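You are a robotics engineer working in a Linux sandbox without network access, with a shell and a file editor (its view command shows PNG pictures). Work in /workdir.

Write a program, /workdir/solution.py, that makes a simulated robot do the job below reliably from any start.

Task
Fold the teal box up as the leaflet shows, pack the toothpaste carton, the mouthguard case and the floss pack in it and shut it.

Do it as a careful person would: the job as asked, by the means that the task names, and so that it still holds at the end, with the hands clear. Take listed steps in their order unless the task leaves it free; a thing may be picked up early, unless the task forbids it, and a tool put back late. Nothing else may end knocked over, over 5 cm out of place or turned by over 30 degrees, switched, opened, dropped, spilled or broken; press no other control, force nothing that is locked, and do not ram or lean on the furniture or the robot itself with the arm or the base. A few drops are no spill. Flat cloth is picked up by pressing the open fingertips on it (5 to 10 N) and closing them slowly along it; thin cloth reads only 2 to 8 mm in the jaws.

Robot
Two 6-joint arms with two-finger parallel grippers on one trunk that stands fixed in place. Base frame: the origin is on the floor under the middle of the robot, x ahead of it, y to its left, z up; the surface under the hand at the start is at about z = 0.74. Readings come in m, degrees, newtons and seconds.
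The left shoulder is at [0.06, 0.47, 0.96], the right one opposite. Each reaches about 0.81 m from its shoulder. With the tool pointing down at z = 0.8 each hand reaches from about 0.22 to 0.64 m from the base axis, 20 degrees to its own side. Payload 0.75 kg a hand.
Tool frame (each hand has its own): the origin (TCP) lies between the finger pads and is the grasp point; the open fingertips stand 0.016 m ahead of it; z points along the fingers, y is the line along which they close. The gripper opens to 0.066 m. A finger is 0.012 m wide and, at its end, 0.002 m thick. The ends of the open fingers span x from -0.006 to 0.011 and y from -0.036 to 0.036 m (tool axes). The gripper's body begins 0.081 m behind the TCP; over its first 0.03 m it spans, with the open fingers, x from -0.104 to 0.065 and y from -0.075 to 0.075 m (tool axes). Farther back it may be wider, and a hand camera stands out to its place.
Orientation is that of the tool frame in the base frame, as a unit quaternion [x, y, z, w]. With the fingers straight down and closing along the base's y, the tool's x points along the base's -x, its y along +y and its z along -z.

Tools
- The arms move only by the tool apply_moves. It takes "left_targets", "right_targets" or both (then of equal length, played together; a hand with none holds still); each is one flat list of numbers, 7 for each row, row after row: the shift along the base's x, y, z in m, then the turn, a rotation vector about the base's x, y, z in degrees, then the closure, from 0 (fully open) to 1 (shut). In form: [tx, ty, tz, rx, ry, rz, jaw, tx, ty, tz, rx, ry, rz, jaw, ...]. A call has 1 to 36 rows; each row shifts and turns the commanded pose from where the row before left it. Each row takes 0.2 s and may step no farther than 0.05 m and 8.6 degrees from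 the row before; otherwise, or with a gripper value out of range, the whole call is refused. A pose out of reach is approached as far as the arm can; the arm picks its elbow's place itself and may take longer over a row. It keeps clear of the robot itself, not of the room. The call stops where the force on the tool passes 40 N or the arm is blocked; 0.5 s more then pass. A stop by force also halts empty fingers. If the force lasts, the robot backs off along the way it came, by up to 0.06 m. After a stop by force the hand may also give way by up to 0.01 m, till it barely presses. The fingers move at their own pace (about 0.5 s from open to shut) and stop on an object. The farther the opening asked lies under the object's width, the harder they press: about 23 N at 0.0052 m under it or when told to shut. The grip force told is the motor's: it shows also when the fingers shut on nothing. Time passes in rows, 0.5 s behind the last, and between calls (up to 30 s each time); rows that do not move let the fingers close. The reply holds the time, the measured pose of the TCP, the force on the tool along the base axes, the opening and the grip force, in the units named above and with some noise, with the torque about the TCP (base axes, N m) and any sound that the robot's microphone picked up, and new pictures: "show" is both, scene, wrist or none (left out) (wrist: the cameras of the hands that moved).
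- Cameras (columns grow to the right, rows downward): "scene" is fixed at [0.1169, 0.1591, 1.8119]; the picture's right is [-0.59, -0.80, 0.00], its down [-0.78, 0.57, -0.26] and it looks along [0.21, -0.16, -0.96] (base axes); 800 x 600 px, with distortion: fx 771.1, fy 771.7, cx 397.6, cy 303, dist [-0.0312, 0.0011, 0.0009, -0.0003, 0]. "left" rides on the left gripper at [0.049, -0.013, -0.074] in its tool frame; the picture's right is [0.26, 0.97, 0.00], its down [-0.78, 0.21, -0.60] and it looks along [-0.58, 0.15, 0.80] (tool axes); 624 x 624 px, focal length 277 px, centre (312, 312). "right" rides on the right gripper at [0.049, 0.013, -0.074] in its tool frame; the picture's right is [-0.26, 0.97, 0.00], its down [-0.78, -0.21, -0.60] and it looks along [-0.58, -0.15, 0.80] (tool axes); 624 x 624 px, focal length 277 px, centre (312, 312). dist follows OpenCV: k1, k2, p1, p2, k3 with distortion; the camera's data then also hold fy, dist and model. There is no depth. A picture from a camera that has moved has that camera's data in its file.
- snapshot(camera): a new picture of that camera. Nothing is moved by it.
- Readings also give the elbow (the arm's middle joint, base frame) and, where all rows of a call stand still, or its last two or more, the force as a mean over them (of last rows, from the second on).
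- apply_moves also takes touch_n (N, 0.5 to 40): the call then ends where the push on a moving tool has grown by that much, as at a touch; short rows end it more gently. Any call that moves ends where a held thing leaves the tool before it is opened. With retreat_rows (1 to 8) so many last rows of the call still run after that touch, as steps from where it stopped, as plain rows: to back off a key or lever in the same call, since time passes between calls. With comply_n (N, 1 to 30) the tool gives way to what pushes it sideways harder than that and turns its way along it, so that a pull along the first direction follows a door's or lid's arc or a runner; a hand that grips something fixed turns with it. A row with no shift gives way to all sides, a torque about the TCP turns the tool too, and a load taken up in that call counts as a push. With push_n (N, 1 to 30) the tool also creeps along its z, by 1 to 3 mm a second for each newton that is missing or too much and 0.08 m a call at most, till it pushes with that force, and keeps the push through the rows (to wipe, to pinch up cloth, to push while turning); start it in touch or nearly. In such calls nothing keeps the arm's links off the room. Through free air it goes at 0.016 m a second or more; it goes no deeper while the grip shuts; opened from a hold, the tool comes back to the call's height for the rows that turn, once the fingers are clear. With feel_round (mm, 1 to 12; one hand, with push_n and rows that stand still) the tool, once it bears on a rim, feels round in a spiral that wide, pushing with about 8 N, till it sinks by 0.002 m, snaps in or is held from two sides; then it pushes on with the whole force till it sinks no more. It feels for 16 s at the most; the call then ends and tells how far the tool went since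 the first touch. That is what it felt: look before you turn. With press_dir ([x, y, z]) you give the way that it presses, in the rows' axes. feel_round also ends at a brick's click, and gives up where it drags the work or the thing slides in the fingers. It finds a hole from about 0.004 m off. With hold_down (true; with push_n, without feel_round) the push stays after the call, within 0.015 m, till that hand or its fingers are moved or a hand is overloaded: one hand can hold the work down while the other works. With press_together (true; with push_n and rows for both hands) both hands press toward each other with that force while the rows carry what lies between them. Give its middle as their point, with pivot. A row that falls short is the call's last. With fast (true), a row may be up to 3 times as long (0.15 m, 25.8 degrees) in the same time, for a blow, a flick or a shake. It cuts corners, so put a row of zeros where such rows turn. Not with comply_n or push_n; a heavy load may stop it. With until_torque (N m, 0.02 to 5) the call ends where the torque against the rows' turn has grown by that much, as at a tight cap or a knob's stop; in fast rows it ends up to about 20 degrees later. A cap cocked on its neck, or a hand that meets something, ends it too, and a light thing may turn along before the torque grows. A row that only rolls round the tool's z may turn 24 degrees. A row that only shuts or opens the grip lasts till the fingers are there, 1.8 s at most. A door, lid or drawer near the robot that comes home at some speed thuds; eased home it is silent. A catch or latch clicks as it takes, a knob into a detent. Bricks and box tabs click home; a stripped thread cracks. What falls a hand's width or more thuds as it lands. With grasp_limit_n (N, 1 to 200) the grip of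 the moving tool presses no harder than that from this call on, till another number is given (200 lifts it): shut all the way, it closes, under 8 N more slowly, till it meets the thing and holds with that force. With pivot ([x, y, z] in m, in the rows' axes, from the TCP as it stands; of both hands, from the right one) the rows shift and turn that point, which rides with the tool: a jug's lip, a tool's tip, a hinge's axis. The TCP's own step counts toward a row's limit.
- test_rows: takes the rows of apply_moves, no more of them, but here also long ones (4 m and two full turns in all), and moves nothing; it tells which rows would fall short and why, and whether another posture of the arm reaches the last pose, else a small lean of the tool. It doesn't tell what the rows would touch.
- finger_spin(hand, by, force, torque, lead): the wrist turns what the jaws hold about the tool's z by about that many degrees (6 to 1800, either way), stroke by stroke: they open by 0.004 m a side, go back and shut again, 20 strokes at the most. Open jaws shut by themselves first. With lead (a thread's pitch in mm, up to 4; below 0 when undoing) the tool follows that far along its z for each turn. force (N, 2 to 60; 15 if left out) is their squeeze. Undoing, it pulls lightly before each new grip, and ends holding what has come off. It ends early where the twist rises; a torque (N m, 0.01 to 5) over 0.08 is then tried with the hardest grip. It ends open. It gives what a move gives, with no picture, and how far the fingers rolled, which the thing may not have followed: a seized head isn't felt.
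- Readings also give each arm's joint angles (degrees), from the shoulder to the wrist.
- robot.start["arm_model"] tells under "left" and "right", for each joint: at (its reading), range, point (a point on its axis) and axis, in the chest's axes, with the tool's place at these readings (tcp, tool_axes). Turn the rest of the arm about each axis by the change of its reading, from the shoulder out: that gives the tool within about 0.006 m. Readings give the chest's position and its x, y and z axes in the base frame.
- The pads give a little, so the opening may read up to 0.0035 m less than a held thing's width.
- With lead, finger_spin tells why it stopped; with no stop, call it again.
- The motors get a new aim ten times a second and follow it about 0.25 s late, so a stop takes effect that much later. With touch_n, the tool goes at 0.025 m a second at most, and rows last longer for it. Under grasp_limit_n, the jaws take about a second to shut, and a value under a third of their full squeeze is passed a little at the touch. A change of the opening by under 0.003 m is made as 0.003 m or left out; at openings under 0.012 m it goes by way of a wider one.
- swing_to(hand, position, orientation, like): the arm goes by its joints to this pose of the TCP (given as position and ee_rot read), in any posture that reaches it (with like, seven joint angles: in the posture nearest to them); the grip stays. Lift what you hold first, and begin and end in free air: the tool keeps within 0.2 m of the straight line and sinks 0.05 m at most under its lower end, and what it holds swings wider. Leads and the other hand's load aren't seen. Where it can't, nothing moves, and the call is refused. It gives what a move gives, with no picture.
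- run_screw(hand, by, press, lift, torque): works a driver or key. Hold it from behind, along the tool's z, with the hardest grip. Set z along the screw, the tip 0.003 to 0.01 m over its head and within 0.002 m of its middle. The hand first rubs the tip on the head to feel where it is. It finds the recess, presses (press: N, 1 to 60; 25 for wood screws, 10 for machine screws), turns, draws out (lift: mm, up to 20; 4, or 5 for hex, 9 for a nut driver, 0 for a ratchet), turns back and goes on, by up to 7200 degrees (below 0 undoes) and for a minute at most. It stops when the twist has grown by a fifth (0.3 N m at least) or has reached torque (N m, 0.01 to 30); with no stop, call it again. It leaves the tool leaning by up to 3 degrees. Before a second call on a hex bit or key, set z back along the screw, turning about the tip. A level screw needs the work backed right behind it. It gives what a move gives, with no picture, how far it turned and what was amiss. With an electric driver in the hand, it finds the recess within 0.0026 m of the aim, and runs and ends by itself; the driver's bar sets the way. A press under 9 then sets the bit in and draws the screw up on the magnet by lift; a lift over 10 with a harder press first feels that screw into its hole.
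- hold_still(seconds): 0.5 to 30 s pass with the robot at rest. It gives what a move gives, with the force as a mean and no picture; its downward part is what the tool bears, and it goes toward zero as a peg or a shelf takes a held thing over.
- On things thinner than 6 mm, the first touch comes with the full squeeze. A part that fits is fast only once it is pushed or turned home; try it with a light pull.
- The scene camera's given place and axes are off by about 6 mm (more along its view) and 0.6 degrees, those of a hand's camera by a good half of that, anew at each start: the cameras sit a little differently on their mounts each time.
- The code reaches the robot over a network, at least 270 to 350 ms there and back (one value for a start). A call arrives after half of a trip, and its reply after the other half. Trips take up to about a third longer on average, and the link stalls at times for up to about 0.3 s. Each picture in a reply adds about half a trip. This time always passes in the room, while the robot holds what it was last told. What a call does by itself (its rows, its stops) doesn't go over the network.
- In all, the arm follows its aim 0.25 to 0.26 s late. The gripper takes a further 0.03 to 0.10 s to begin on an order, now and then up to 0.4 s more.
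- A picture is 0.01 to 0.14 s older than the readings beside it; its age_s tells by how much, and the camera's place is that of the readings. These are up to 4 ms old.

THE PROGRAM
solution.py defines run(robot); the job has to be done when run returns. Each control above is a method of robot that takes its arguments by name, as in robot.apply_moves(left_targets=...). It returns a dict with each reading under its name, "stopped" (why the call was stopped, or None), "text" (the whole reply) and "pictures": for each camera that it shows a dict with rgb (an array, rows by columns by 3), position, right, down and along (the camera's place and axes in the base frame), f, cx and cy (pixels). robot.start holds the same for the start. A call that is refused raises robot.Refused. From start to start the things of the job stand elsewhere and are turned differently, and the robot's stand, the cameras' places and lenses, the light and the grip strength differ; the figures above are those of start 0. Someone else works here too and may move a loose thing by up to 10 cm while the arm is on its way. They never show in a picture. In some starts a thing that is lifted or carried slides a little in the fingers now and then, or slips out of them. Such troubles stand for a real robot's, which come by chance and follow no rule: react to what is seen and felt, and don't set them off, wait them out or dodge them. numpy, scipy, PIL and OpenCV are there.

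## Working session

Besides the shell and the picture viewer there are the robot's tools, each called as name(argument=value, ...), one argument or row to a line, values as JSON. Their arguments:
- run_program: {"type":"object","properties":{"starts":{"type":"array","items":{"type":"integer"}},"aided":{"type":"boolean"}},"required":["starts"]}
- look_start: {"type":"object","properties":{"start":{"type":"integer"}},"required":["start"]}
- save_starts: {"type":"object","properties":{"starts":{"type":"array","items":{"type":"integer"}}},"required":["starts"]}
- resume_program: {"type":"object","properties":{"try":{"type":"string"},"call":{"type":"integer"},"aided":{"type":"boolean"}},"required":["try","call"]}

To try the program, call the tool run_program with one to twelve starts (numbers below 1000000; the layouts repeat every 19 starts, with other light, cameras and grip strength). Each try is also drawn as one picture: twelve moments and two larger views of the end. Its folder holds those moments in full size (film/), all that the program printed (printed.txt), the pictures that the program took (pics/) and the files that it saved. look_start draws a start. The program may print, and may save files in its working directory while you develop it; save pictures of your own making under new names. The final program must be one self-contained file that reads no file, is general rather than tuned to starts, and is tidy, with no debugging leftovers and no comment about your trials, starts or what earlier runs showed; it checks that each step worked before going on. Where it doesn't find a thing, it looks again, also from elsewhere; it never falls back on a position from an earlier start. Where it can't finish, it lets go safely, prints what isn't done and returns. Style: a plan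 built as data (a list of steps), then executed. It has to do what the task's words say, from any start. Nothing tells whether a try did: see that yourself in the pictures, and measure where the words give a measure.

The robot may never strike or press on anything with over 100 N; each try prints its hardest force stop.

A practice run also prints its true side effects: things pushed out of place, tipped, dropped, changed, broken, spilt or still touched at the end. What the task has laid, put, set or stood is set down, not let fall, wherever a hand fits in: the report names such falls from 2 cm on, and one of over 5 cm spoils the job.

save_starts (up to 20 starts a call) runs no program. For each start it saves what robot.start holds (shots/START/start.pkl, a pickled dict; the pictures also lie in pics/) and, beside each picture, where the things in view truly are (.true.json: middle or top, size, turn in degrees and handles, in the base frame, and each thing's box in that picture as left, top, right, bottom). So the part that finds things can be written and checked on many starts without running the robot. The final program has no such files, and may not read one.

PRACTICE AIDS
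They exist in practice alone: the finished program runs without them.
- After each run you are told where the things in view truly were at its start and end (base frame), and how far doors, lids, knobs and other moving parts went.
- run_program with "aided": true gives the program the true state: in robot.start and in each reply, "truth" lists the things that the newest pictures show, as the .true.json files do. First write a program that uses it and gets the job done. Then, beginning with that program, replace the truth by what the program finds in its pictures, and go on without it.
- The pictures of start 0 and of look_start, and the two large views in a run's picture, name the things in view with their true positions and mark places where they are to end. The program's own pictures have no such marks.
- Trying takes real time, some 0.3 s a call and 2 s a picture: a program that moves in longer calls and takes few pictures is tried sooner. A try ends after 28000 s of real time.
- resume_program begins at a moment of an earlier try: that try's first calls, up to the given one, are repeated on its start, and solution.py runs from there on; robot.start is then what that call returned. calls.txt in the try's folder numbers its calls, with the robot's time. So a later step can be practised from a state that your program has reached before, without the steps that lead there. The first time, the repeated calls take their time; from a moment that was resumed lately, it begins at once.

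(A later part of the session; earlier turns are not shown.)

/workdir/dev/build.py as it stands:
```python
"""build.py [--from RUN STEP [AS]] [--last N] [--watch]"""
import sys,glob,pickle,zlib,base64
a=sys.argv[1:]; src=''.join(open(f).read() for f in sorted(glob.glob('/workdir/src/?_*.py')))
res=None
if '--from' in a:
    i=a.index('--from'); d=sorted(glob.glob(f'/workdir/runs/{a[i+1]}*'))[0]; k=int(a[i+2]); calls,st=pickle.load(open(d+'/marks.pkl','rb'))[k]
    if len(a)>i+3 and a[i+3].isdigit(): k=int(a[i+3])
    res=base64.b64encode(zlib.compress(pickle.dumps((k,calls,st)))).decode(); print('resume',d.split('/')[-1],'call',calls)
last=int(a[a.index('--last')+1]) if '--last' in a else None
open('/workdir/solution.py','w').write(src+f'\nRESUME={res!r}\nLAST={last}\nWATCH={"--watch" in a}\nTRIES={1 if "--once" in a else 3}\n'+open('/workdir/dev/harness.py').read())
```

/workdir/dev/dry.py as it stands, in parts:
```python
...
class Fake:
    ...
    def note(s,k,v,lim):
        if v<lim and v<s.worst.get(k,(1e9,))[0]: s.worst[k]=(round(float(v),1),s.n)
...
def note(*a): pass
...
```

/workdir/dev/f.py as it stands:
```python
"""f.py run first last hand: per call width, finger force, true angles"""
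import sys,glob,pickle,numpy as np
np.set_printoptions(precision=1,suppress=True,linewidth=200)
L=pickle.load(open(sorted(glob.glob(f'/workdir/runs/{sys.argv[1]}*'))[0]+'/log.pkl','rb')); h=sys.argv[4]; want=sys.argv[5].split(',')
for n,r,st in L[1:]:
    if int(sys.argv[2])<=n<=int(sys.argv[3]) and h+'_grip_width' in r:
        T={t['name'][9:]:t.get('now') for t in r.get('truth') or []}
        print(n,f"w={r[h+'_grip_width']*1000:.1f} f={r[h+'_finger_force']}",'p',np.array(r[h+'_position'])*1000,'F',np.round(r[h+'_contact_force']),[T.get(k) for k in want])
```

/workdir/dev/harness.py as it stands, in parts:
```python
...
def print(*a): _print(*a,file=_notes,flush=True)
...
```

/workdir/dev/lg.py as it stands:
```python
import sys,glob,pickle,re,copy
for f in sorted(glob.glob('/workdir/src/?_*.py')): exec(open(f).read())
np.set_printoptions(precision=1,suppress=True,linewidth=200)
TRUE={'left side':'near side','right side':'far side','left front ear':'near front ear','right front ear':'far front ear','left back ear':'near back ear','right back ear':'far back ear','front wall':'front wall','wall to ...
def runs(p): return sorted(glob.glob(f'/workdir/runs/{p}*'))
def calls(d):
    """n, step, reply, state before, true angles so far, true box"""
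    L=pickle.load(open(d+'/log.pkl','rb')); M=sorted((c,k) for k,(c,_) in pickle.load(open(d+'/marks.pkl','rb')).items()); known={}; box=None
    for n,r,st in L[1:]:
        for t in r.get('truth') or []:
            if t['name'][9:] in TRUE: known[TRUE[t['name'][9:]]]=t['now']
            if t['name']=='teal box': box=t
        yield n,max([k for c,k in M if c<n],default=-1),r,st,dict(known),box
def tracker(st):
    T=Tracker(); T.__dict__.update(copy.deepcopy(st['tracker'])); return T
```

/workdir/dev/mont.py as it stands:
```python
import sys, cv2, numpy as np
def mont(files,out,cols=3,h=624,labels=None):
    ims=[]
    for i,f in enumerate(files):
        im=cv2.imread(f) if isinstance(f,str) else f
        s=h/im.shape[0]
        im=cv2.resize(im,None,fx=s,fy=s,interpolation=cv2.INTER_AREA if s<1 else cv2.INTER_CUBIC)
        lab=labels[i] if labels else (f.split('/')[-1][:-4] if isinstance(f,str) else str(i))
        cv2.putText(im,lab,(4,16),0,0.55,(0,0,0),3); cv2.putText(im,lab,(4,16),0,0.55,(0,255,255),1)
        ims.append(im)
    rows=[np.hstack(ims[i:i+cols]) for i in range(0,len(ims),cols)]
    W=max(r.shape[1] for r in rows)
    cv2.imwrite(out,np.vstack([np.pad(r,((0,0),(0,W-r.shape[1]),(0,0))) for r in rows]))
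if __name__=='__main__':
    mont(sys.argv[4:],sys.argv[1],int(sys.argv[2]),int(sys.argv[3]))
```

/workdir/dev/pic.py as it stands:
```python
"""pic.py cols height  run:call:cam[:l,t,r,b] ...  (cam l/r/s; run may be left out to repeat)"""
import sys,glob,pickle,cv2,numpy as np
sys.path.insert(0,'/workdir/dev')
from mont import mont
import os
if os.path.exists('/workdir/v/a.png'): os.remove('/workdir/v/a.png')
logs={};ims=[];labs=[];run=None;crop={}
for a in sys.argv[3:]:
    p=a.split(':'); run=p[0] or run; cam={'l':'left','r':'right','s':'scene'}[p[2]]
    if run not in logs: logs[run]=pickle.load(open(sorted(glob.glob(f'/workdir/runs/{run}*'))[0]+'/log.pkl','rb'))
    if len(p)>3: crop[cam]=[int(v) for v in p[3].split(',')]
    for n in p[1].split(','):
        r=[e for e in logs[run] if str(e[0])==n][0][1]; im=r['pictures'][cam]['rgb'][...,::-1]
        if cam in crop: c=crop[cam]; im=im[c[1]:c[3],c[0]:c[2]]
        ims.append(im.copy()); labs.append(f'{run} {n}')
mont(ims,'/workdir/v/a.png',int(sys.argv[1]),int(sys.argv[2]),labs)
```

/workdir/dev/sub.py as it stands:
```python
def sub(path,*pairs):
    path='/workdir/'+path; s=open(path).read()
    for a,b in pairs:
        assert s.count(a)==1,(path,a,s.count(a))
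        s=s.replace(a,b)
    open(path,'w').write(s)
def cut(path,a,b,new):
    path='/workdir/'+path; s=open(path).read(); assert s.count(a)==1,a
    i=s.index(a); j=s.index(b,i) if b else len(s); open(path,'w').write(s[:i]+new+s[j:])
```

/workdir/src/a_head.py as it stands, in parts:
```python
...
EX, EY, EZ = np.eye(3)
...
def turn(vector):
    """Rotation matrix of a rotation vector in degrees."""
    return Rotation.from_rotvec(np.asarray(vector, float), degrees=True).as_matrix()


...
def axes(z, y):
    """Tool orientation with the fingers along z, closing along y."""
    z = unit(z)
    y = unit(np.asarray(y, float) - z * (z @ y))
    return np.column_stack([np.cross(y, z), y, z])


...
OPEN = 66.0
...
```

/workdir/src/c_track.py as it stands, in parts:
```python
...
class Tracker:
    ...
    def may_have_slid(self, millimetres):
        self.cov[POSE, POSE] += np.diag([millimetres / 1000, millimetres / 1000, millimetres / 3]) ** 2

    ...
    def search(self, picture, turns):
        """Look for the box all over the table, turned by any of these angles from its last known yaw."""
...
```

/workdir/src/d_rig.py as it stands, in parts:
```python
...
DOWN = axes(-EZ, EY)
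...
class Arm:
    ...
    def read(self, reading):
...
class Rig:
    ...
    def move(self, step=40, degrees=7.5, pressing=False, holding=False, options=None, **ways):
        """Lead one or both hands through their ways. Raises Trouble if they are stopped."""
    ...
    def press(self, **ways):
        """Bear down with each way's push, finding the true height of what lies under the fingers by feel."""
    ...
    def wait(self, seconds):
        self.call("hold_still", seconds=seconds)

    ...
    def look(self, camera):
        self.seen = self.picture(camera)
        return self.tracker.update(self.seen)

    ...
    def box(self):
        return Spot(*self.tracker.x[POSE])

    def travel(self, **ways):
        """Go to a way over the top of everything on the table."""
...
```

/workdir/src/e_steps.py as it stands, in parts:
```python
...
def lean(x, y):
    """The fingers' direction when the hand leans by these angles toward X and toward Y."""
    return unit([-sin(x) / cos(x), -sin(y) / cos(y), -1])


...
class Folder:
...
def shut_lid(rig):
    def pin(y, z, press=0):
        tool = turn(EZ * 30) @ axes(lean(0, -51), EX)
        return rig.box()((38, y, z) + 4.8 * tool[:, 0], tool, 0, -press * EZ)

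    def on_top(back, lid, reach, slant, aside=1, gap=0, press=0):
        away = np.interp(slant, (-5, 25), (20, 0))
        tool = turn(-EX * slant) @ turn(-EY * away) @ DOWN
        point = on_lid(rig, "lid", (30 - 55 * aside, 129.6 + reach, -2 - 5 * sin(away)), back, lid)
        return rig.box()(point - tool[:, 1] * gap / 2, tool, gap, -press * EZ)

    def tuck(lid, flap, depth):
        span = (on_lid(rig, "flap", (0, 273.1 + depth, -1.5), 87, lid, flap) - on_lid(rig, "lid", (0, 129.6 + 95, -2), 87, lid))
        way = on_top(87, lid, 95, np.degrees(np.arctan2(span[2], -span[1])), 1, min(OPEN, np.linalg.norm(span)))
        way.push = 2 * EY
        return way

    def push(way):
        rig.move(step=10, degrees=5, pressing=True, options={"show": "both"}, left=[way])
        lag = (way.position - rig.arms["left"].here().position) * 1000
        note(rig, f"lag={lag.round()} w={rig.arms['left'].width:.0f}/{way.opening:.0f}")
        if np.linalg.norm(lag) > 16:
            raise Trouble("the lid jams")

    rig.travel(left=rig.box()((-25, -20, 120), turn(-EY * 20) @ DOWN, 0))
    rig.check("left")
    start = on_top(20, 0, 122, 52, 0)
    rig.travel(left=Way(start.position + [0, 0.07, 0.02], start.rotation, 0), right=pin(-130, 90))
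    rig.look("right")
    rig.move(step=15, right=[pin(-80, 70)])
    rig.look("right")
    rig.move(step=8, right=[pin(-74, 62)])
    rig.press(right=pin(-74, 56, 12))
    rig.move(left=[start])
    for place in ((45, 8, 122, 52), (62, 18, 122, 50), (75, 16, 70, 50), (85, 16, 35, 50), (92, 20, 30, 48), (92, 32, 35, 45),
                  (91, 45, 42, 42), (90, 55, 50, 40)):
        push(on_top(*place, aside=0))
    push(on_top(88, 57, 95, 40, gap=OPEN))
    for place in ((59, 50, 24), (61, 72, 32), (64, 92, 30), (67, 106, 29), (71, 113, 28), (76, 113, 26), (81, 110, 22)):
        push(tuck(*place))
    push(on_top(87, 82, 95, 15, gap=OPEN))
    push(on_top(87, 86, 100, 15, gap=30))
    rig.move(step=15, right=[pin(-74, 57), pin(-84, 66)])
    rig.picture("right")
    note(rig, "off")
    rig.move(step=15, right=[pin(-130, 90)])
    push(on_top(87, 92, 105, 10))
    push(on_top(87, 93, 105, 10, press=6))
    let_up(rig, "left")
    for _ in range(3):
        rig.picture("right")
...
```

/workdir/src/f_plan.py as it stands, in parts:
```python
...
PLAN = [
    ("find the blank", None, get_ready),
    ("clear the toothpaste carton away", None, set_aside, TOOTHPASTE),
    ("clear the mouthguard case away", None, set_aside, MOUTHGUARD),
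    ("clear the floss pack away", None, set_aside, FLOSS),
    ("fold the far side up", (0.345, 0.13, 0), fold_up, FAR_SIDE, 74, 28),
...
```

View /workdir/v/a.png

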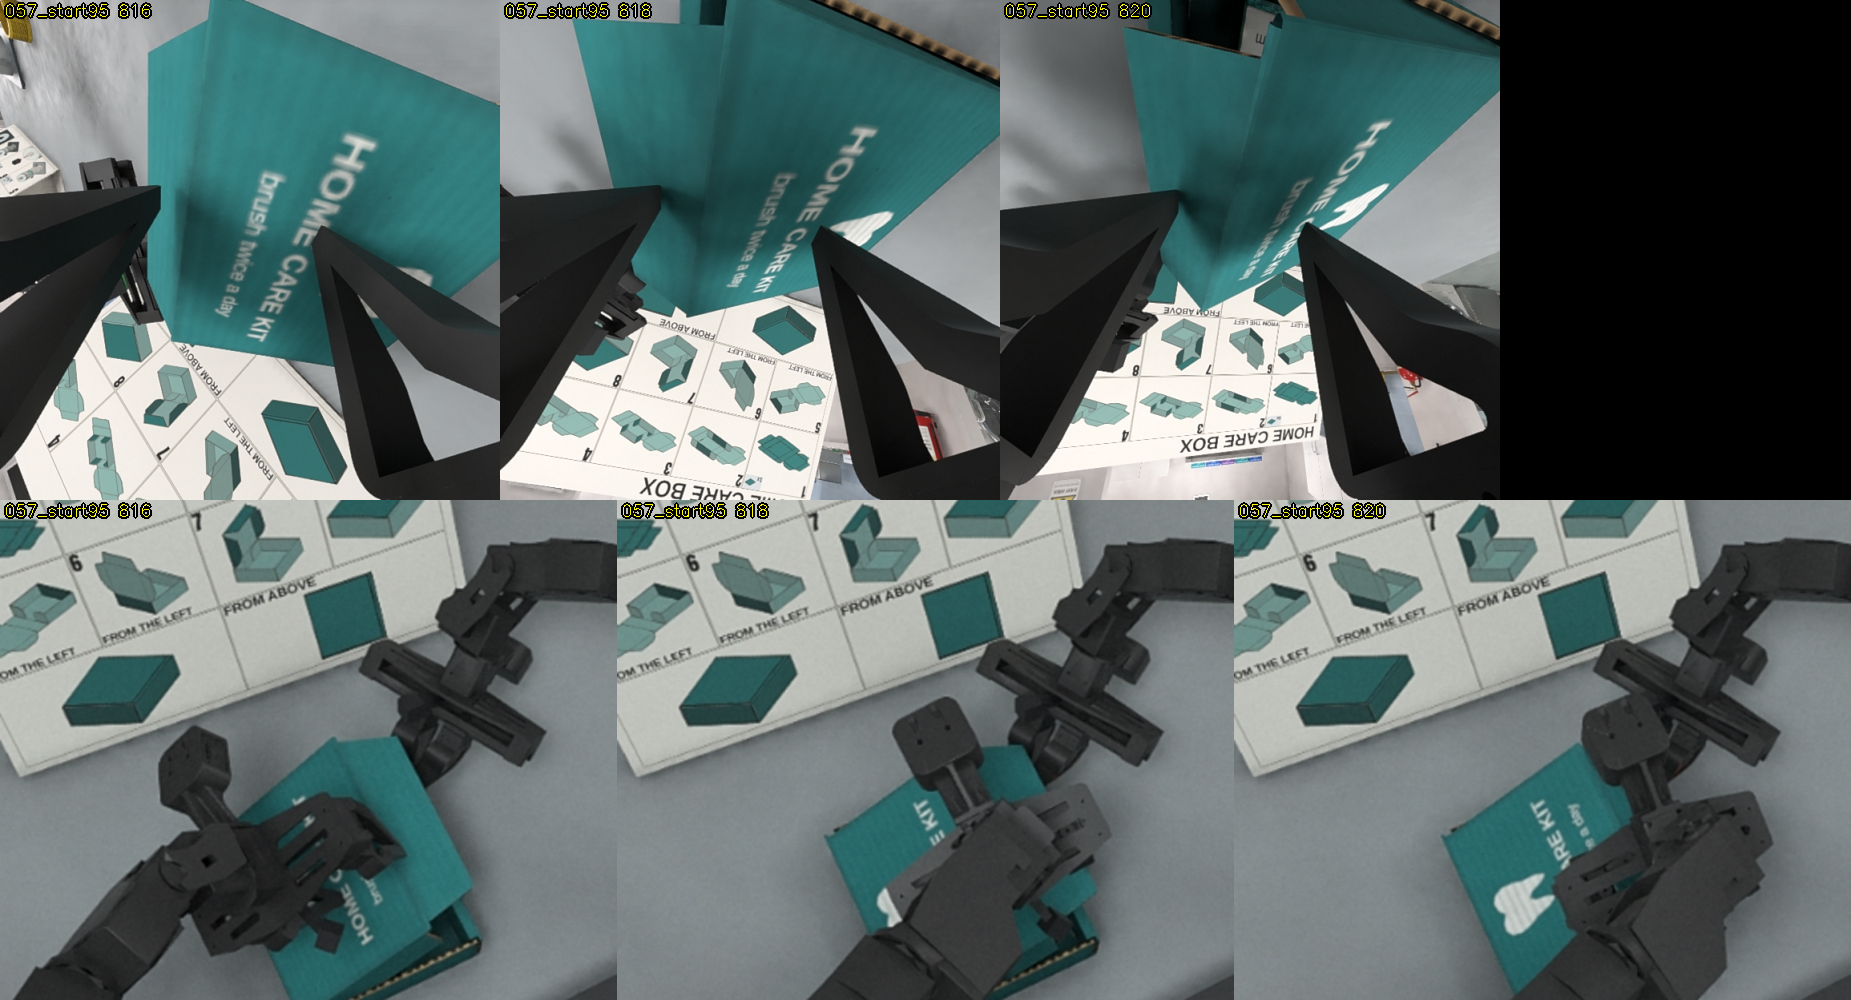

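```bash
cd /workdir && python3 dev/f.py 057_start95 805 816 right "wall top" | cut -c1-90; cat > src/g_test.py <<'EOF'

def pin_test(rig):
    for name, az, ln, roll, gap, f in (("pad",20,61,0,18,12),("pad",20,61,0,18,20),("pad",20,66,0,20,20),("diag",30,70,-55,0,12),("diag",30,70,-55,0,20),("flat",20,61,0,0,7),("flat",20,61,0,0,11)):
        tool = turn(EZ*az)@turn(EX*ln)@DOWN@turn(EZ*roll)
        def pin(y,z,press=0):
            off = -tool[:,1]*gap/2 if gap else 3*EZ
            return rig.box()(np.array([25,y,z])+off, tool, gap, -press*EZ)
        rig.travel(right=pin(-110,85)); rig.look("right")
        rig.move(step=15,right=[pin(-80,68)]); rig.look("right")
        rig.move(step=8,right=[pin(-72,62)])
        rig.press(right=pin(-72,56,f)); note(rig,f"{name} {ln} {f} F={rig.arms['right'].force} rise={rig.arms['right'].rise*1000:.1f}")
        rig.wait(15)
        rig.move(step=15,right=[pin(-72,57),pin(-84,68),pin(-100,80)])
        rig.tracker.may_have_slid(10); rig.look("scene"); note(rig,"left")
PLAN[18]=("test",None,pin_test)
EOF
python3 dev/build.py --from 052_start95 17 --once; rm src/g_test.py
```

```text
805 w=0.0 f=25.7 p [383.5  14.4 810.4] F [-13. -14.   5.] [92.1]
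806 w=0.0 f=26.1 p [383.7  15.7 804.1] F [-12. -10.  20.] [92.1]
807 w=0.0 f=26.2 p [384.3  16.4 803.9] F [-11. -10.  20.] [92.1]
808 w=0.0 f=25.6 p [384.5  16.6 803.9] F [-8. -8. 19.] [92.1]
809 w=0.0 f=25.7 p [384.7  16.8 803.9] F [-8. -6. 18.] [92.1]
810 w=0.0 f=25.3 p [384.8  16.9 803.9] F [-5. -4. 19.] [92.1]
811 w=0.0 f=26.1 p [385.2  17.1 803.8] F [-5. -4. 19.] [92.1]
812 w=0.0 f=26.5 p [385.2  17.1 803.8] F [-4. -3. 19.] [92.1]
813 w=0.0 f=25.6 p [384.8  16.6 801.5] F [-2. -2. 17.] [93.0]
814 w=0.0 f=26.0 p [384.9  16.5 801.4] F [-3. -3. 18.] [92.8]
815 w=0.0 f=26.5 p [384.9  16.5 801.4] F [-2. -1. 17.] [92.8]
816 w=0.0 f=26.0 p [384.9  16.6 801.4] F [-2. -2. 17.] [92.8]
resume 052_start95 call 792
```

resume_program(
  try="052_start95",
  call=792,
  aided=true,
)

```text
start 95: the program ran to its end; ended at 1638 s after 34 calls; force stops 1, the hardest at 40 N; side effects: none; picture: runs/058_start95/film.png
truly, at the start (base frame, m): teal box middle [0.332, 0.114, 0.741], turned -10.0 degrees; toothpaste carton middle [0.253, -0.136, 0.753], turned -16.0 degrees; teal box inside top [0.332, 0.116, 0.743], turned -10.0 degrees; mouthguard case middle [0.487, -0.256, 0.752], turned 124.0 degrees; floss pack middle [0.434, -0.159, 0.75], turned -126.0 degrees; teal box front wall middle [0.313, 0.013, 0.741], turned to -0.0 degrees (shut 90.0, open 0.0); teal box right side middle [0.443, 0.094, 0.741], turned to -0.0 degrees (shut 90.0, open 0.0); teal box back wall middle [0.35, 0.216, 0.741], turned to -0.0 degrees (shut 90.0, open 0.0); teal box left side middle [0.22, 0.134, 0.741], turned to -0.0 degrees (shut 90.0, open 0.0); teal box wall top middle [0.308, -0.017, 0.741], turned to -0.0 degrees (shut 90.0, open 0.0); teal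 box right front ear middle [0.425, -0.007, 0.741], turned to -0.0 degrees (shut 90.0, open 0.0); teal box left front ear middle [0.202, 0.034, 0.741], turned to -0.0 degrees (shut 90.0, open 0.0); teal box right back ear middle [0.461, 0.195, 0.741], turned to 0.0 degrees (shut 90.0, open 0.0); teal box inner wall middle [0.303, -0.046, 0.741], turned to -0.0 degrees (shut 90.0, open 0.0); teal box left back ear middle [0.239, 0.235, 0.741], turned to 0.0 degrees (shut 90.0, open 0.0); teal box lid middle [0.368, 0.312, 0.741], turned to 0.0 degrees (shut 90.0, open 0.0)
truly, at the end (base frame, m): teal box middle [0.344, 0.1, 0.741], turned 0.0 degrees; toothpaste carton middle [0.343, 0.14, 0.756], turned 0.0 degrees; teal box inside top [0.344, 0.102, 0.743], turned 0.0 degrees; mouthguard case middle [0.368, 0.084, 0.755], turned -90.0 degrees; floss pack middle [0.303, 0.083, 0.753], turned -89.0 degrees; teal box wall top middle [0.344, 0.026, 0.794], turned to 92.0 degrees (shut 90.0, open 0.0); teal box front wall middle [0.344, 0.023, 0.768], turned to 89.5 degrees (shut 90.0, open 0.0); teal box inner wall middle [0.344, 0.03, 0.768], turned to 87.2 degrees (shut 90.0, open 0.0); teal box right side middle [0.43, 0.1, 0.768], turned to 89.5 degrees (shut 90.0, open 0.0); teal box left side middle [0.257, 0.099, 0.768], turned to 89.5 degrees (shut 90.0, open 0.0); teal box right back ear middle [0.4, 0.173, 0.768], turned to 90.0 degrees (shut 90.0, open 0.0); teal box left back ear middle [0.286, 0.173, 0.768], turned to 89.5 degrees (shut 90.0, open 0.0); leaflet middle [0.645, 0.077, 0.873], turned -96.0 degrees; teal box back wall middle [0.343, 0.2, 0.753], turned to 26.6 degrees (shut 90.0, open 0.0); teal box lid flap middle [0.342, 0.357, 0.849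], turned to 51.6 degrees (shut 90.0, open 0.0); teal box right lid wing middle [0.424, 0.283, 0.816], turned to 91.4 degrees (shut 90.0, open 0.0)
truly, parts that move: teal box front wall turns from 90 (shut) to 0 (open) degrees: -0 at the start, -0 to 90.6 on the way, 89.5 at the end; teal box right side turns from 90 (shut) to 0 (open) degrees: -0 at the start, -0 to 89.5 on the way, 89.5 at the end; teal box back wall turns from 90 (shut) to 0 (open) degrees: -0 at the start, -0 to 28 on the way, 26.6 at the end; teal box left side turns from 90 (shut) to 0 (open) degrees: -0 at the start, -0 to 89.5 on the way, 89.5 at the end; teal box wall top turns from 90 (shut) to 0 (open) degrees: -0 at the start, -0 to 92.1 on the way, 92 at the end; teal box right front ear turns from 90 (shut) to 0 (open) degrees: -0 at the start, -0 to -0 on the way, -0 at the end; teal box left front ear turns from 90 (shut) to 0 (open) degrees: -0 at the start, -0 to 89.6 on the way, 89.6 at the end; teal box right back ear turns from 90 (shut) to 0 (open) degrees: 0 at the start, 0 to 90 on the way, 90 at the end
```

```bash
cd /workdir; sed -E 's/ +/ /g' runs/058_start95/notes.txt | grep -v ' see ' | cut -c1-130 | tail -n 28
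```

```text
== 17 push the box within the left hand's reach call 792 t=1549.6
== 18 test call 798 t=None
 804 pad 61 12 F=[-10.1 -13.8 22.8] rise=0.0 [0.343 0.097 0. 0. ] ns=90 fs=90 nfe=90 nbe=90 fbe=90 front=90 top=92 inner=87 back=2
 807 left [0.343 0.097 0. 0. ]
 814 pad 61 20 F=[-14.4 -14.7 32.5] rise=-2.1 [0.343 0.097 0. 0. ]
 817 left [ 0.343 0.096 -1. 0. ]
823 STOP stopped in row 3 (right hand): the force on the tool passed its limit at 40 N (the readings are from after the stop); the
 823 TROUBLE stopped in row 3 (right hand): the force on the tool passed its limit at 40 N (t ['pin_test', 'press', 'move'] [0.343
FAILED
```

```bash
cd /workdir && cat > /tmp/e.py <<'EOF'
import sys; sys.path.insert(0,'/workdir/dev')
from sub import *
sub('src/e_steps.py',('''        tool = turn(EZ * 30) @ axes(lean(0, -51), EX)
        return rig.box()((38, y, z) + 4.8 * tool[:, 0], tool, 0, -press * EZ)
''','''        tool = turn(EZ * 20) @ axes(lean(0, -61), EY)
        return rig.box()((25, y, z) - 9 * tool[:, 1], tool, 18, -press * EZ)
'''),('(30 - 55 * aside,','(25 - 50 * aside,'),('pin(-74, 56, 12)','pin(-72, 56, 12)'),('pin(-74, 62)','pin(-72, 62)'),('pin(-74, 57), pin(-84, 66)','pin(-72, 57), pin(-84, 68)'),
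('(0, 129.6 + 95, -2), 87, lid))\n        way = on_top(87, lid, 95,','(0, 129.6 + reach, -2), 87, lid))\n        way = on_top(87, lid, reach,'),
('''    def tuck(lid, flap, depth):
''','''    def tuck(lid, flap, depth):
        reach = np.interp(flap, (48, 100), (106, 95))
'''),('push(on_top(88, 57, 95, 40, gap=OPEN))','push(on_top(88, 56, 104, 40, gap=OPEN))'),
('((59, 50, 24), (61, 72, 32), (64, 92, 30), (67, 106, 29), (71, 113, 28), (76, 113, 26), (81, 110, 22))','((57, 48, 29), (58, 75, 29), (60, 98, 29), (63, 110, 29), (69, 113, 28), (75, 112, 26), (81, 110, 22))'))
EOF
python3 /tmp/e.py; python3 dev/dry.py 18; python3 dev/build.py --from 052_start95 17 --once
```

```text
18 shut_lid  t=1064 {'hands': (28.6, 23)}
resume 052_start95 call 792
```

resume_program(
  try="052_start95",
  call=792,
  aided=true,
)

```text
start 95: the program ran to its end; ended at 1679 s after 48 calls; force stops 0; side effects: none; picture: runs/059_start95/film.png
truly, at the start (base frame, m): teal box middle [0.332, 0.114, 0.741], turned -10.0 degrees; toothpaste carton middle [0.253, -0.136, 0.753], turned -16.0 degrees; teal box inside top [0.332, 0.116, 0.743], turned -10.0 degrees; mouthguard case middle [0.487, -0.256, 0.752], turned 124.0 degrees; floss pack middle [0.434, -0.159, 0.75], turned -126.0 degrees; teal box front wall middle [0.313, 0.013, 0.741], turned to -0.0 degrees (shut 90.0, open 0.0); teal box right side middle [0.443, 0.094, 0.741], turned to -0.0 degrees (shut 90.0, open 0.0); teal box back wall middle [0.35, 0.216, 0.741], turned to -0.0 degrees (shut 90.0, open 0.0); teal box left side middle [0.22, 0.134, 0.741], turned to -0.0 degrees (shut 90.0, open 0.0); teal box wall top middle [0.308, -0.017, 0.741], turned to -0.0 degrees (shut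 90.0, open 0.0); teal box right front ear middle [0.425, -0.007, 0.741], turned to -0.0 degrees (shut 90.0, open 0.0); teal box left front ear middle [0.202, 0.034, 0.741], turned to -0.0 degrees (shut 90.0, open 0.0); teal box right back ear middle [0.461, 0.195, 0.741], turned to 0.0 degrees (shut 90.0, open 0.0); teal box inner wall middle [0.303, -0.046, 0.741], turned to -0.0 degrees (shut 90.0, open 0.0); teal box left back ear middle [0.239, 0.235, 0.741], turned to 0.0 degrees (shut 90.0, open 0.0); teal box lid middle [0.368, 0.312, 0.741], turned to 0.0 degrees (shut 90.0, open 0.0)
truly, at the end (base frame, m): teal box middle [0.341, 0.101, 0.741], turned -1.0 degrees
truly, parts that move: teal box front wall turns from 90 (shut) to 0 (open) degrees: -0 at the start, -0 to 90.5 on the way, 89.5 at the end; teal box right side turns from 90 (shut) to 0 (open) degrees: -0 at the start, -0 to 89.7 on the way, 89.7 at the end; teal box back wall turns from 90 (shut) to 0 (open) degrees: -0 at the start, -0 to 90.6 on the way, 87.8 at the end; teal box left side turns from 90 (shut) to 0 (open) degrees: -0 at the start, -0 to 89.7 on the way, 89.7 at the end; teal box wall top turns from 90 (shut) to 0 (open) degrees: -0 at the start, -0 to 92.1 on the way, 92 at the end; teal box right front ear turns from 90 (shut) to 0 (open) degrees: -0 at the start, -0 to -0 on the way, -0 at the end; teal box left front ear turns from 90 (shut) to 0 (open) degrees: -0 at the start, -0 to 90.1 on the way, 90.1 at the end; teal box right back ear turns from 90 (shut) to 0 (open) degrees: 0 at the start, 0 to 94.5 on the way, 89.4 at the end
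```

```bash
cd /workdir; sed -E 's/ +/ /g' runs/059_start95/notes.txt | cut -c1-130 | tail -n 26
```

```text
 810 lag=[-3. -1. -2.] w=0/0 [0.343 0.097 0. 0. ] back=71 lid=5
 811 lag=[-2. -2. 0.] w=0/0 [0.343 0.097 0. 0. ] back=80
 812 lag=[-2. -2. -0.] w=0/0 [0.343 0.097 0. 0. ] back=88
 813 lag=[-4. -5. -0.] w=0/0 [0.343 0.097 0. 0. ] back=90 lid=15
 814 lag=[-5. -6. 2.] w=0/0 [0.343 0.097 0. 0. ] nbe=93 fbe=93 lid=27
 815 lag=[-4. -6. 0.] w=0/0 [0.343 0.097 0. 0. ] lid=40
 816 lag=[-4. -4. -0.] w=0/0 [0.343 0.097 0. 0. ] lid=50
 817 lag=[-2. -3. -1.] w=66/66 [0.343 0.097 0. 0. ]
 818 lag=[-3. -2. -0.] w=63/62 [0.343 0.097 0. 0. ] lid=52 flap=54
 819 lag=[-3. -2. -2.] w=60/60 [0.343 0.097 0. 0. ] back=85 lid=60 flap=69
 820 lag=[-3. -1. -2.] w=55/55 [0.343 0.097 0. 0. ] nbe=89 fbe=89 back=83 lid=64 flap=90
 821 lag=[-2. -0. -3.] w=50/50 [0.343 0.098 0. 0. ] lid=66 flap=102
 822 lag=[-2. 0. -4.] w=48/48 [0.343 0.098 0. 0. ] lid=70 flap=107
 823 lag=[-3. -0. -4.] w=48/48 [0.343 0.098 0. 0. ] back=86 lid=74
 824 lag=[-2. -1. -5.] w=48/48 [0.343 0.098 0. 0. ] lid=78 fw=90
 825 lag=[-4. -2. -2.] w=66/66 [0.343 0.098 0. 0. ] lid=80 flap=95
 826 lag=[-3. 2. -6.] w=30/30 [0.343 0.098 0. 0. ] lid=83
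 828 off [0.343 0.097 0. 0. ] flap=93
 830 lag=[-2. -2. -1.] w=0/0 [0.343 0.098 0. 0. ] back=87 lid=90 flap=89
 831 lag=[ 0. -4. 5.] w=0/0 [0.342 0.099 0. 0. ] lid=94 flap=86
 833 up [ 0.341 0.101 -1. 0. ]
 835 up [ 0.341 0.101 -1. 0. ]
 837 up [ 0.341 0.101 -1. 0. ]
 840 see scene 0.90 d[ 2.4 -5. 0.4] back=88(83) lid=95(100)
 840 end [ 0.341 0.101 -1. 0. ]
== 19 END call 840 [ 0.343 0.096 -0.571]
```

```bash
cd /workdir && python3 dev/pic.py 2 400 059_start95:840:s:200,100,520,400 :837:r; cat runs/059_start95/printed.txt | tail -5 | cut -c1-600
```

```text
(no output)
```

View /workdir/v/a.png

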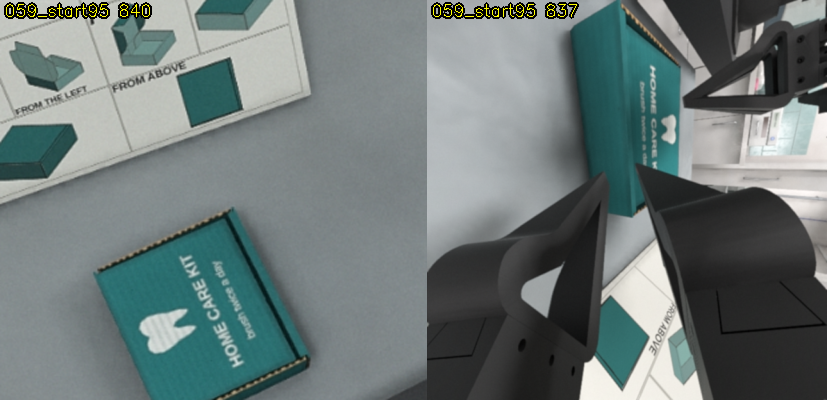

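```bash
cd /workdir && for s in 95 99 100 102 104 108 110; do echo "# $s"; awk '/^==/{s=$2} s==4||s==5||s==8||s==10||s==11||s==12{print}' runs/052_start$s/notes.txt | grep -E '^==| w [0-9]|rest|sweep|TROUBLE' | sed -E 's/\[ *0\.[0-9]+ +-?0\.[0-9]+ +-?[0-9]+\. +[0-9]+\. +\]//; s/ (nfe|ffe|nbe|fbe|top|back|lid)=-?[0-9]+//g; s/^== ([0-9]+) .*/\n[\1]/; s/^ *[0-9]+ w ([0-9]+)\.[0-9].* ([0-9]+:[0-9]+\/[0-9]+)/w\1>\2/; s/^ *[0-9]+ rest /r/; s/^ *[0-9]+ sweep [0-9]+,/s/; s/^ *[0-9]+ TROUBLE (.{12}).*/!\1/; s/ (fs|ns|inner|flap|fw|nw)=/=/g; s/ +/ /g; s/ =/=/g' | sed -E 's/^s(66|45|30|18):.*//' | tr '\n' ' ' | sed -E 's/ +/ /g; s/ \[/\n[/g'; echo; done
```

```text
# 95

[4] w65>17:48/0=5 r6 w65>33:43/0=16 r15 w62>24:49/1=40 r16=22 w61>42:45/6=65 r30=32 w58>14:36/1=73 r30=38 s66.0:66/0 s44:45/5=41 s26:27/4=62 s7:9/5=82 s7:6/0=127 s66.0:65/0=73 s5:15/10=140
[5] w60>42:52/7=49 r24=21 w60>42:45/5=66 r35=34 s66.0:66/1 s44:46/6 s26:27/4=60 s7:10/3=80 s7:6/0=128 s66.0:65/0=72 s5:14/11=142
[8] w55>42:54/10=39 r26=15 w60>42:51/5=62 r40=31
[10] w56>14:41/0=3 r3 w55>33:37/0=19 r15 w53>42:38/6=64 r30=31 w49>42:29/2=85 r31=45 s66.0:66/0=28 s44:43/1=34 s26:27/3=50 s7:8/3=78 s7:8/4=94
[11] w57>33:34/0=14 r11 w53>42:40/8=59 r29=30 w53>42:33/10=76 r37=41 s66.0:66/0 s44:44/2 s26:28/4=60 s7:11/10=83 s7:6/0=127 s66.0:66/0=71 s5:10/16=158
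[12] w53>42:45/7=50 r24=22 w52>42:36/7=72 r35=37 s66.0:66/0 s44:44/0 s26:27/3=56 s7:8/3=82 s7:7/0=127 s66.0:65/0=71 s5:9/18=156 
# 99

[4] !the box does w65>24:49/0=10 r7 w63>42:48/7=56 r25=27 w63>24:48/2=66 r25=32 s66.0:66/0 s44:46/5=35 s26:28/6=57 s7:8/4=80 s7:7/2=124 s66.0:65/0=70 s5:13/9=140
[5] !stopped in r w60>42:50/6=47 r23=20 w57>42:45/6=66 r36=33 s66.0:66/0 s44:46/6=35 s26:26/3=61 s7:9/3=81 s7:6/0=127 s66.0:65/0=71 s5:5/2=122 !the near sid
[8] w57>42:52/10=42 r25=16 w58>42:51/4=62 r40=29 
# 100

[4] w62>17:42/0=4 r6 w64>33:57/2=43 r16=17 w61>42:48/8=58 r32=26 w63>17:36/2=78 r32=41 s66.0:66/0 s44:45/2 s26:28/4=59 s7:9/5=80 s7:5/0=128 s66.0:65/0=72 s5:10/10=139
[5] w60>42:49/10=45 r22=18 w61>42:45/7=65 r34=31 s66.0:66/1=21 s44:46/10=24 !the fingers w47>2:44/2=44 r10=32 w58>2:42/0 r10 w42>2:42/0 r10 w43>2:43/0=27 r10 w43>2:43/0=23 r10 w42>2:42/0 r10 !the near sid w55>42:44/6=76 r29=38 w36>2:36/0=48 r29=38 s66.0:66/0=31 s44:44/0 s26:27/1=56 s7:9/2=78 s7:6/5=121 s66.0:65/0=67 s5:12/11=140
[8] w56>42:53/11=40 r26=15 w60>42:47/6=60 r38=28 
# 102

[4] w65>17:45/0=4 r6 w65>33:46/0=17 r15 w61>42:46/7=61 r30=29 w61>14:36/2=79 r30=41 s66.0:66/1 s44:45/3=43 s26:26/3=64 s7:10/3=81 s7:6/0=128 s66.0:66/0=72 s5:8/10=141
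[5] w60>42:50/6=46 r23=19 w60>42:46/9=64 r36=34 s66.0:66/0 s44:45/4 s26:27/3=59 s7:7/2=80 s7:7/0=125 s66.0:65/0=70 s5:13/10=141
[8] w55>42:53/10=39 r26=15 w57>42:50/5=58 r41=27
[10] w57>11:40/0 r1 w57>11:40/1 r2 w57>11:42/0 r3 w53>14:37/0=2 r5 w55>33:36/0=17 r16 w54>42:37/6=62 r30=31 !the flap doe !the box is n !the box is n 
# 104

[4] w65>14:43/0 r3 w65>33:45/0=15 r14 w63>42:48/5=57 r29=28 w62>17:37/1=82 r29=43 s66.0:66/1 s44:44/4 s26:27/4=64 s7:10/4=81 s7:6/0=129 s66.0:65/0=73 s5:13/10=141
[5] w61>24:44/0=5 r8 w60>42:51/3=50 r28=24 w61>42:42/6=73 r36=38 s66.0:66/1 s44:44/0 s26:26/3=60 s7:7/2=82 s7:6/0=127 s66.0:65/0=71 s5:13/10=141
[8] w57>33:39/0=2 r13 w60>42:52/2=40 r32=16 w61>42:52/5=64 r43=32
[10] w57>33:35/0=12 r10 w58>33:46/2=52 r18=24 w38>42:37/6=69 r38=34 w27>2:26/0=59 r38=34 s66.0:66/0 s44:44/0 s26:27/4=56 s7:8/3=81 s7:8/0=100
[11] w56>24:35/0=10 r8 w58>33:41/0=23 r17 w46>42:36/7=70 r33=35 w48>11:29/2=77 r33=40 s66.0:66/0 s44:43/2 s26:27/4=58 s7:9/7=82 s7:6/0=128 s66.0:66/0=73 s5:10/14=158
[12] w55>42:36/0=15 r15 w54>42:40/7=61 r30=31 w30>2:29/2=55 r30=31 s66.0:66/0 s44:44/0 s26:27/5=57 s7:8/4=83 s7:6/0=127 s66.0:65/0=72 !stopped in r s66.0:65/0 s5:9/17=156 
# 108

[4] w65>14:45/0=2 r3 w65>33:42/0=12 r13 w65>24:52/1=27 r16=17 w62>42:47/7=59 r30=29 w62>14:36/2=78 r30=40 s66.0:66/0 s44:45/3 s26:28/4=62 s7:9/4=80 s7:6/0=127 s66.0:65/0=72 s5:13/10=140
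[5] !stopped in r !stopped in r w59>42:50/12=46 r23=18 w59>42:45/7=66 r35=33 s66.0:66/1 s44:44/0 s26:28/4=56 s7:8/3=79 s7:11/15=119 s66.0:64/0=66 !stopped in r 
# 110

[4] w65>33:49/0=14 r12 w65>42:48/7=56 r27=28 w61>24:44/1=53 r27=30 s66.0:66/0 s44:46/6 !the fingers w57>33:42/0=70 r13=35 w53>8:42/0=62 r13=35 w59>11:42/2=62 r13=35 w53>8:42/0=62 r13=35 w58>8:43/1=59 r13=35 w59>8:42/1=60 r13=35 !the far side w54>8:42/0=63 r10=35 w52>8:42/0=61 r10=35 w52>8:43/0=59 r10=35 w52>8:42/0=60 r10=35 w52>8:42/0=60 r10=35 w52>8:42/0=61 r10=35 !the far side 
```

```bash
cd /workdir && cat > /tmp/a.py <<'EOF'
exec(open('/workdir/dev/lg.py').read())
for run,step,name,hand in (('052_start95',10,'flap','left'),('052_start100',5,'near side','left')):
    d=runs(run)[0]; txt=open(d+'/notes.txt').read(); sec=txt.split(f'== {step} ')[1]; n1=int(re.search(r'(\d+) sweep',sec)[1]); print(run,n1)
    for n,s,r,st,known,box in calls(d):
        if n1-12<=n<=n1+2:
            T=tracker(st); a=st['arms'][hand]; c,args=r['args']
            print(n,c[:5],len(args.get(hand+'_targets',[]))//7,'est-true',((T.x[:2]-box['centre'][:2])*1000),'true',np.array(box['centre'][:2])*1000,'ang',known[name],'w',round(r.get(hand+'_grip_width',0)*1000),'p',np.array(r.get(hand+'_position',0))*1000,'rise',round(a['rise']*1000,1))
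EOF
python3 /tmp/a.py
```

```text
052_start95 509
497 apply 3 est-true [0.7 4.8] true [349. -51.] ang 64.3 w 33 p [350.5 234.3 765.7] rise 0
498 apply 3 est-true [0.7 6.8] true [349. -53.] ang 73.8 w 31 p [349.4 229.4 767.2] rise 0
499 apply 3 est-true [-0.3  8.8] true [350. -55.] ang 84.9 w 30 p [349.4 222.6 768.4] rise 0
500 apply 1 est-true [ 0.7 10.8] true [349. -57.] ang 84.8 w 29 p [349.7 220.6 769.9] rise 0
501 apply 1 est-true [ 0.7 12.8] true [349. -59.] ang 79.9 w 32 p [349.3 220.2 769.8] rise 0
502 apply 5 est-true [-0.3 19.8] true [350. -66.] ang 44.7 w 45 p [355.2 224.  788.8] rise 0
503 snaps 0 est-true [-0.3 19.8] true [350. -66.] ang 44.7 w 0 p 0 rise 0
504 apply 8 est-true [0.2 0.6] true [350. -66.] ang 44.7 w 66 p [359.  238.3 774.8] rise 0
505 apply 1 est-true [0.2 0.6] true [350. -66.] ang 44.7 w 66 p [358.1 234.9 774.2] rise 0
506 apply 2 est-true [0.2 0.6] true [350. -66.] ang 44.7 w 66 p [354.8 237.3 762.5] rise 0
507 apply 1 est-true [0.2 0.6] true [350. -66.] ang 44.7 w 66 p [356.4 236.1 763.4] rise 0
508 apply 7 est-true [-2.3 13.9] true [351. -47.] ang 41.3 w 66 p [353.9 266.9 765.5] rise 0
509 apply 2 est-true [-1.3 13.9] true [350. -47.] ang 28.0 w 66 p [353.  268.7 762.1] rise 0
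510 apply 1 est-true [-1.3 14.9] true [350. -48.] ang 34.4 w 66 p [351.5 261.7 759.4] rise 0
511 apply 1 est-true [-2.3  8.9] true [351. -42.] ang 34.4 w 43 p [350.4 256.9 759.3] rise 0
052_start100 238
226 apply 3 est-true [-4.7  5.3] true [417. 129.] ang 52.1 w 55 p [320.  149.5 767.5] rise 0
227 apply 3 est-true [-4.7  5.3] true [417. 129.] ang 61.8 w 51 p [323.3 150.  769.2] rise 0
228 apply 3 est-true [-13.7   3.3] true [426. 131.] ang 64.9 w 45 p [329.6 152.  768.9] rise 0
229 apply 1 est-true [-14.7   3.3] true [427. 131.] ang 54.4 w 49 p [329.4 151.4 769.9] rise 0
230 apply 3 est-true [-18.7   3.3] true [431. 131.] ang 31.3 w 47 p [331.7 150.9 774.7] rise 0
231 apply 1 est-true [-18.7   3.3] true [431. 131.] ang 31.3 w 47 p [333.2 150.1 783.1] rise 0
232 snaps 0 est-true [-18.7   3.3] true [431. 131.] ang 31.3 w 0 p 0 rise 0
233 apply 8 est-true [-2.9  5. ] true [431. 131.] ang 31.3 w 66 p [314.7 146.9 772.7] rise 0
234 apply 1 est-true [-2.9  5. ] true [431. 131.] ang 31.3 w 66 p [320.  147.3 773.9] rise 0
235 apply 2 est-true [-2.9  5. ] true [431. 131.] ang 31.3 w 66 p [318.2 149.7 762.2] rise 0
236 apply 1 est-true [-2.9  5. ] true [431. 131.] ang 31.3 w 66 p [318.4 149.5 762. ] rise 0
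237 apply 6 est-true [-18.3   3.4] true [422. 129.] ang 27.1 w 66 p [293.3 146.5 763.2] rise 0
238 apply 2 est-true [-17.3   2.4] true [421. 130.] ang 21.1 w 66 p [291.4 147.  760.9] rise 0
239 apply 1 est-true [-17.3   2.4] true [421. 130.] ang 23.3 w 65 p [297.5 149.2 758.8] rise 0
240 apply 1 est-true [-13.3   2.4] true [417. 130.] ang 23.5 w 46 p [302.3 150.1 758.5] rise 0
```

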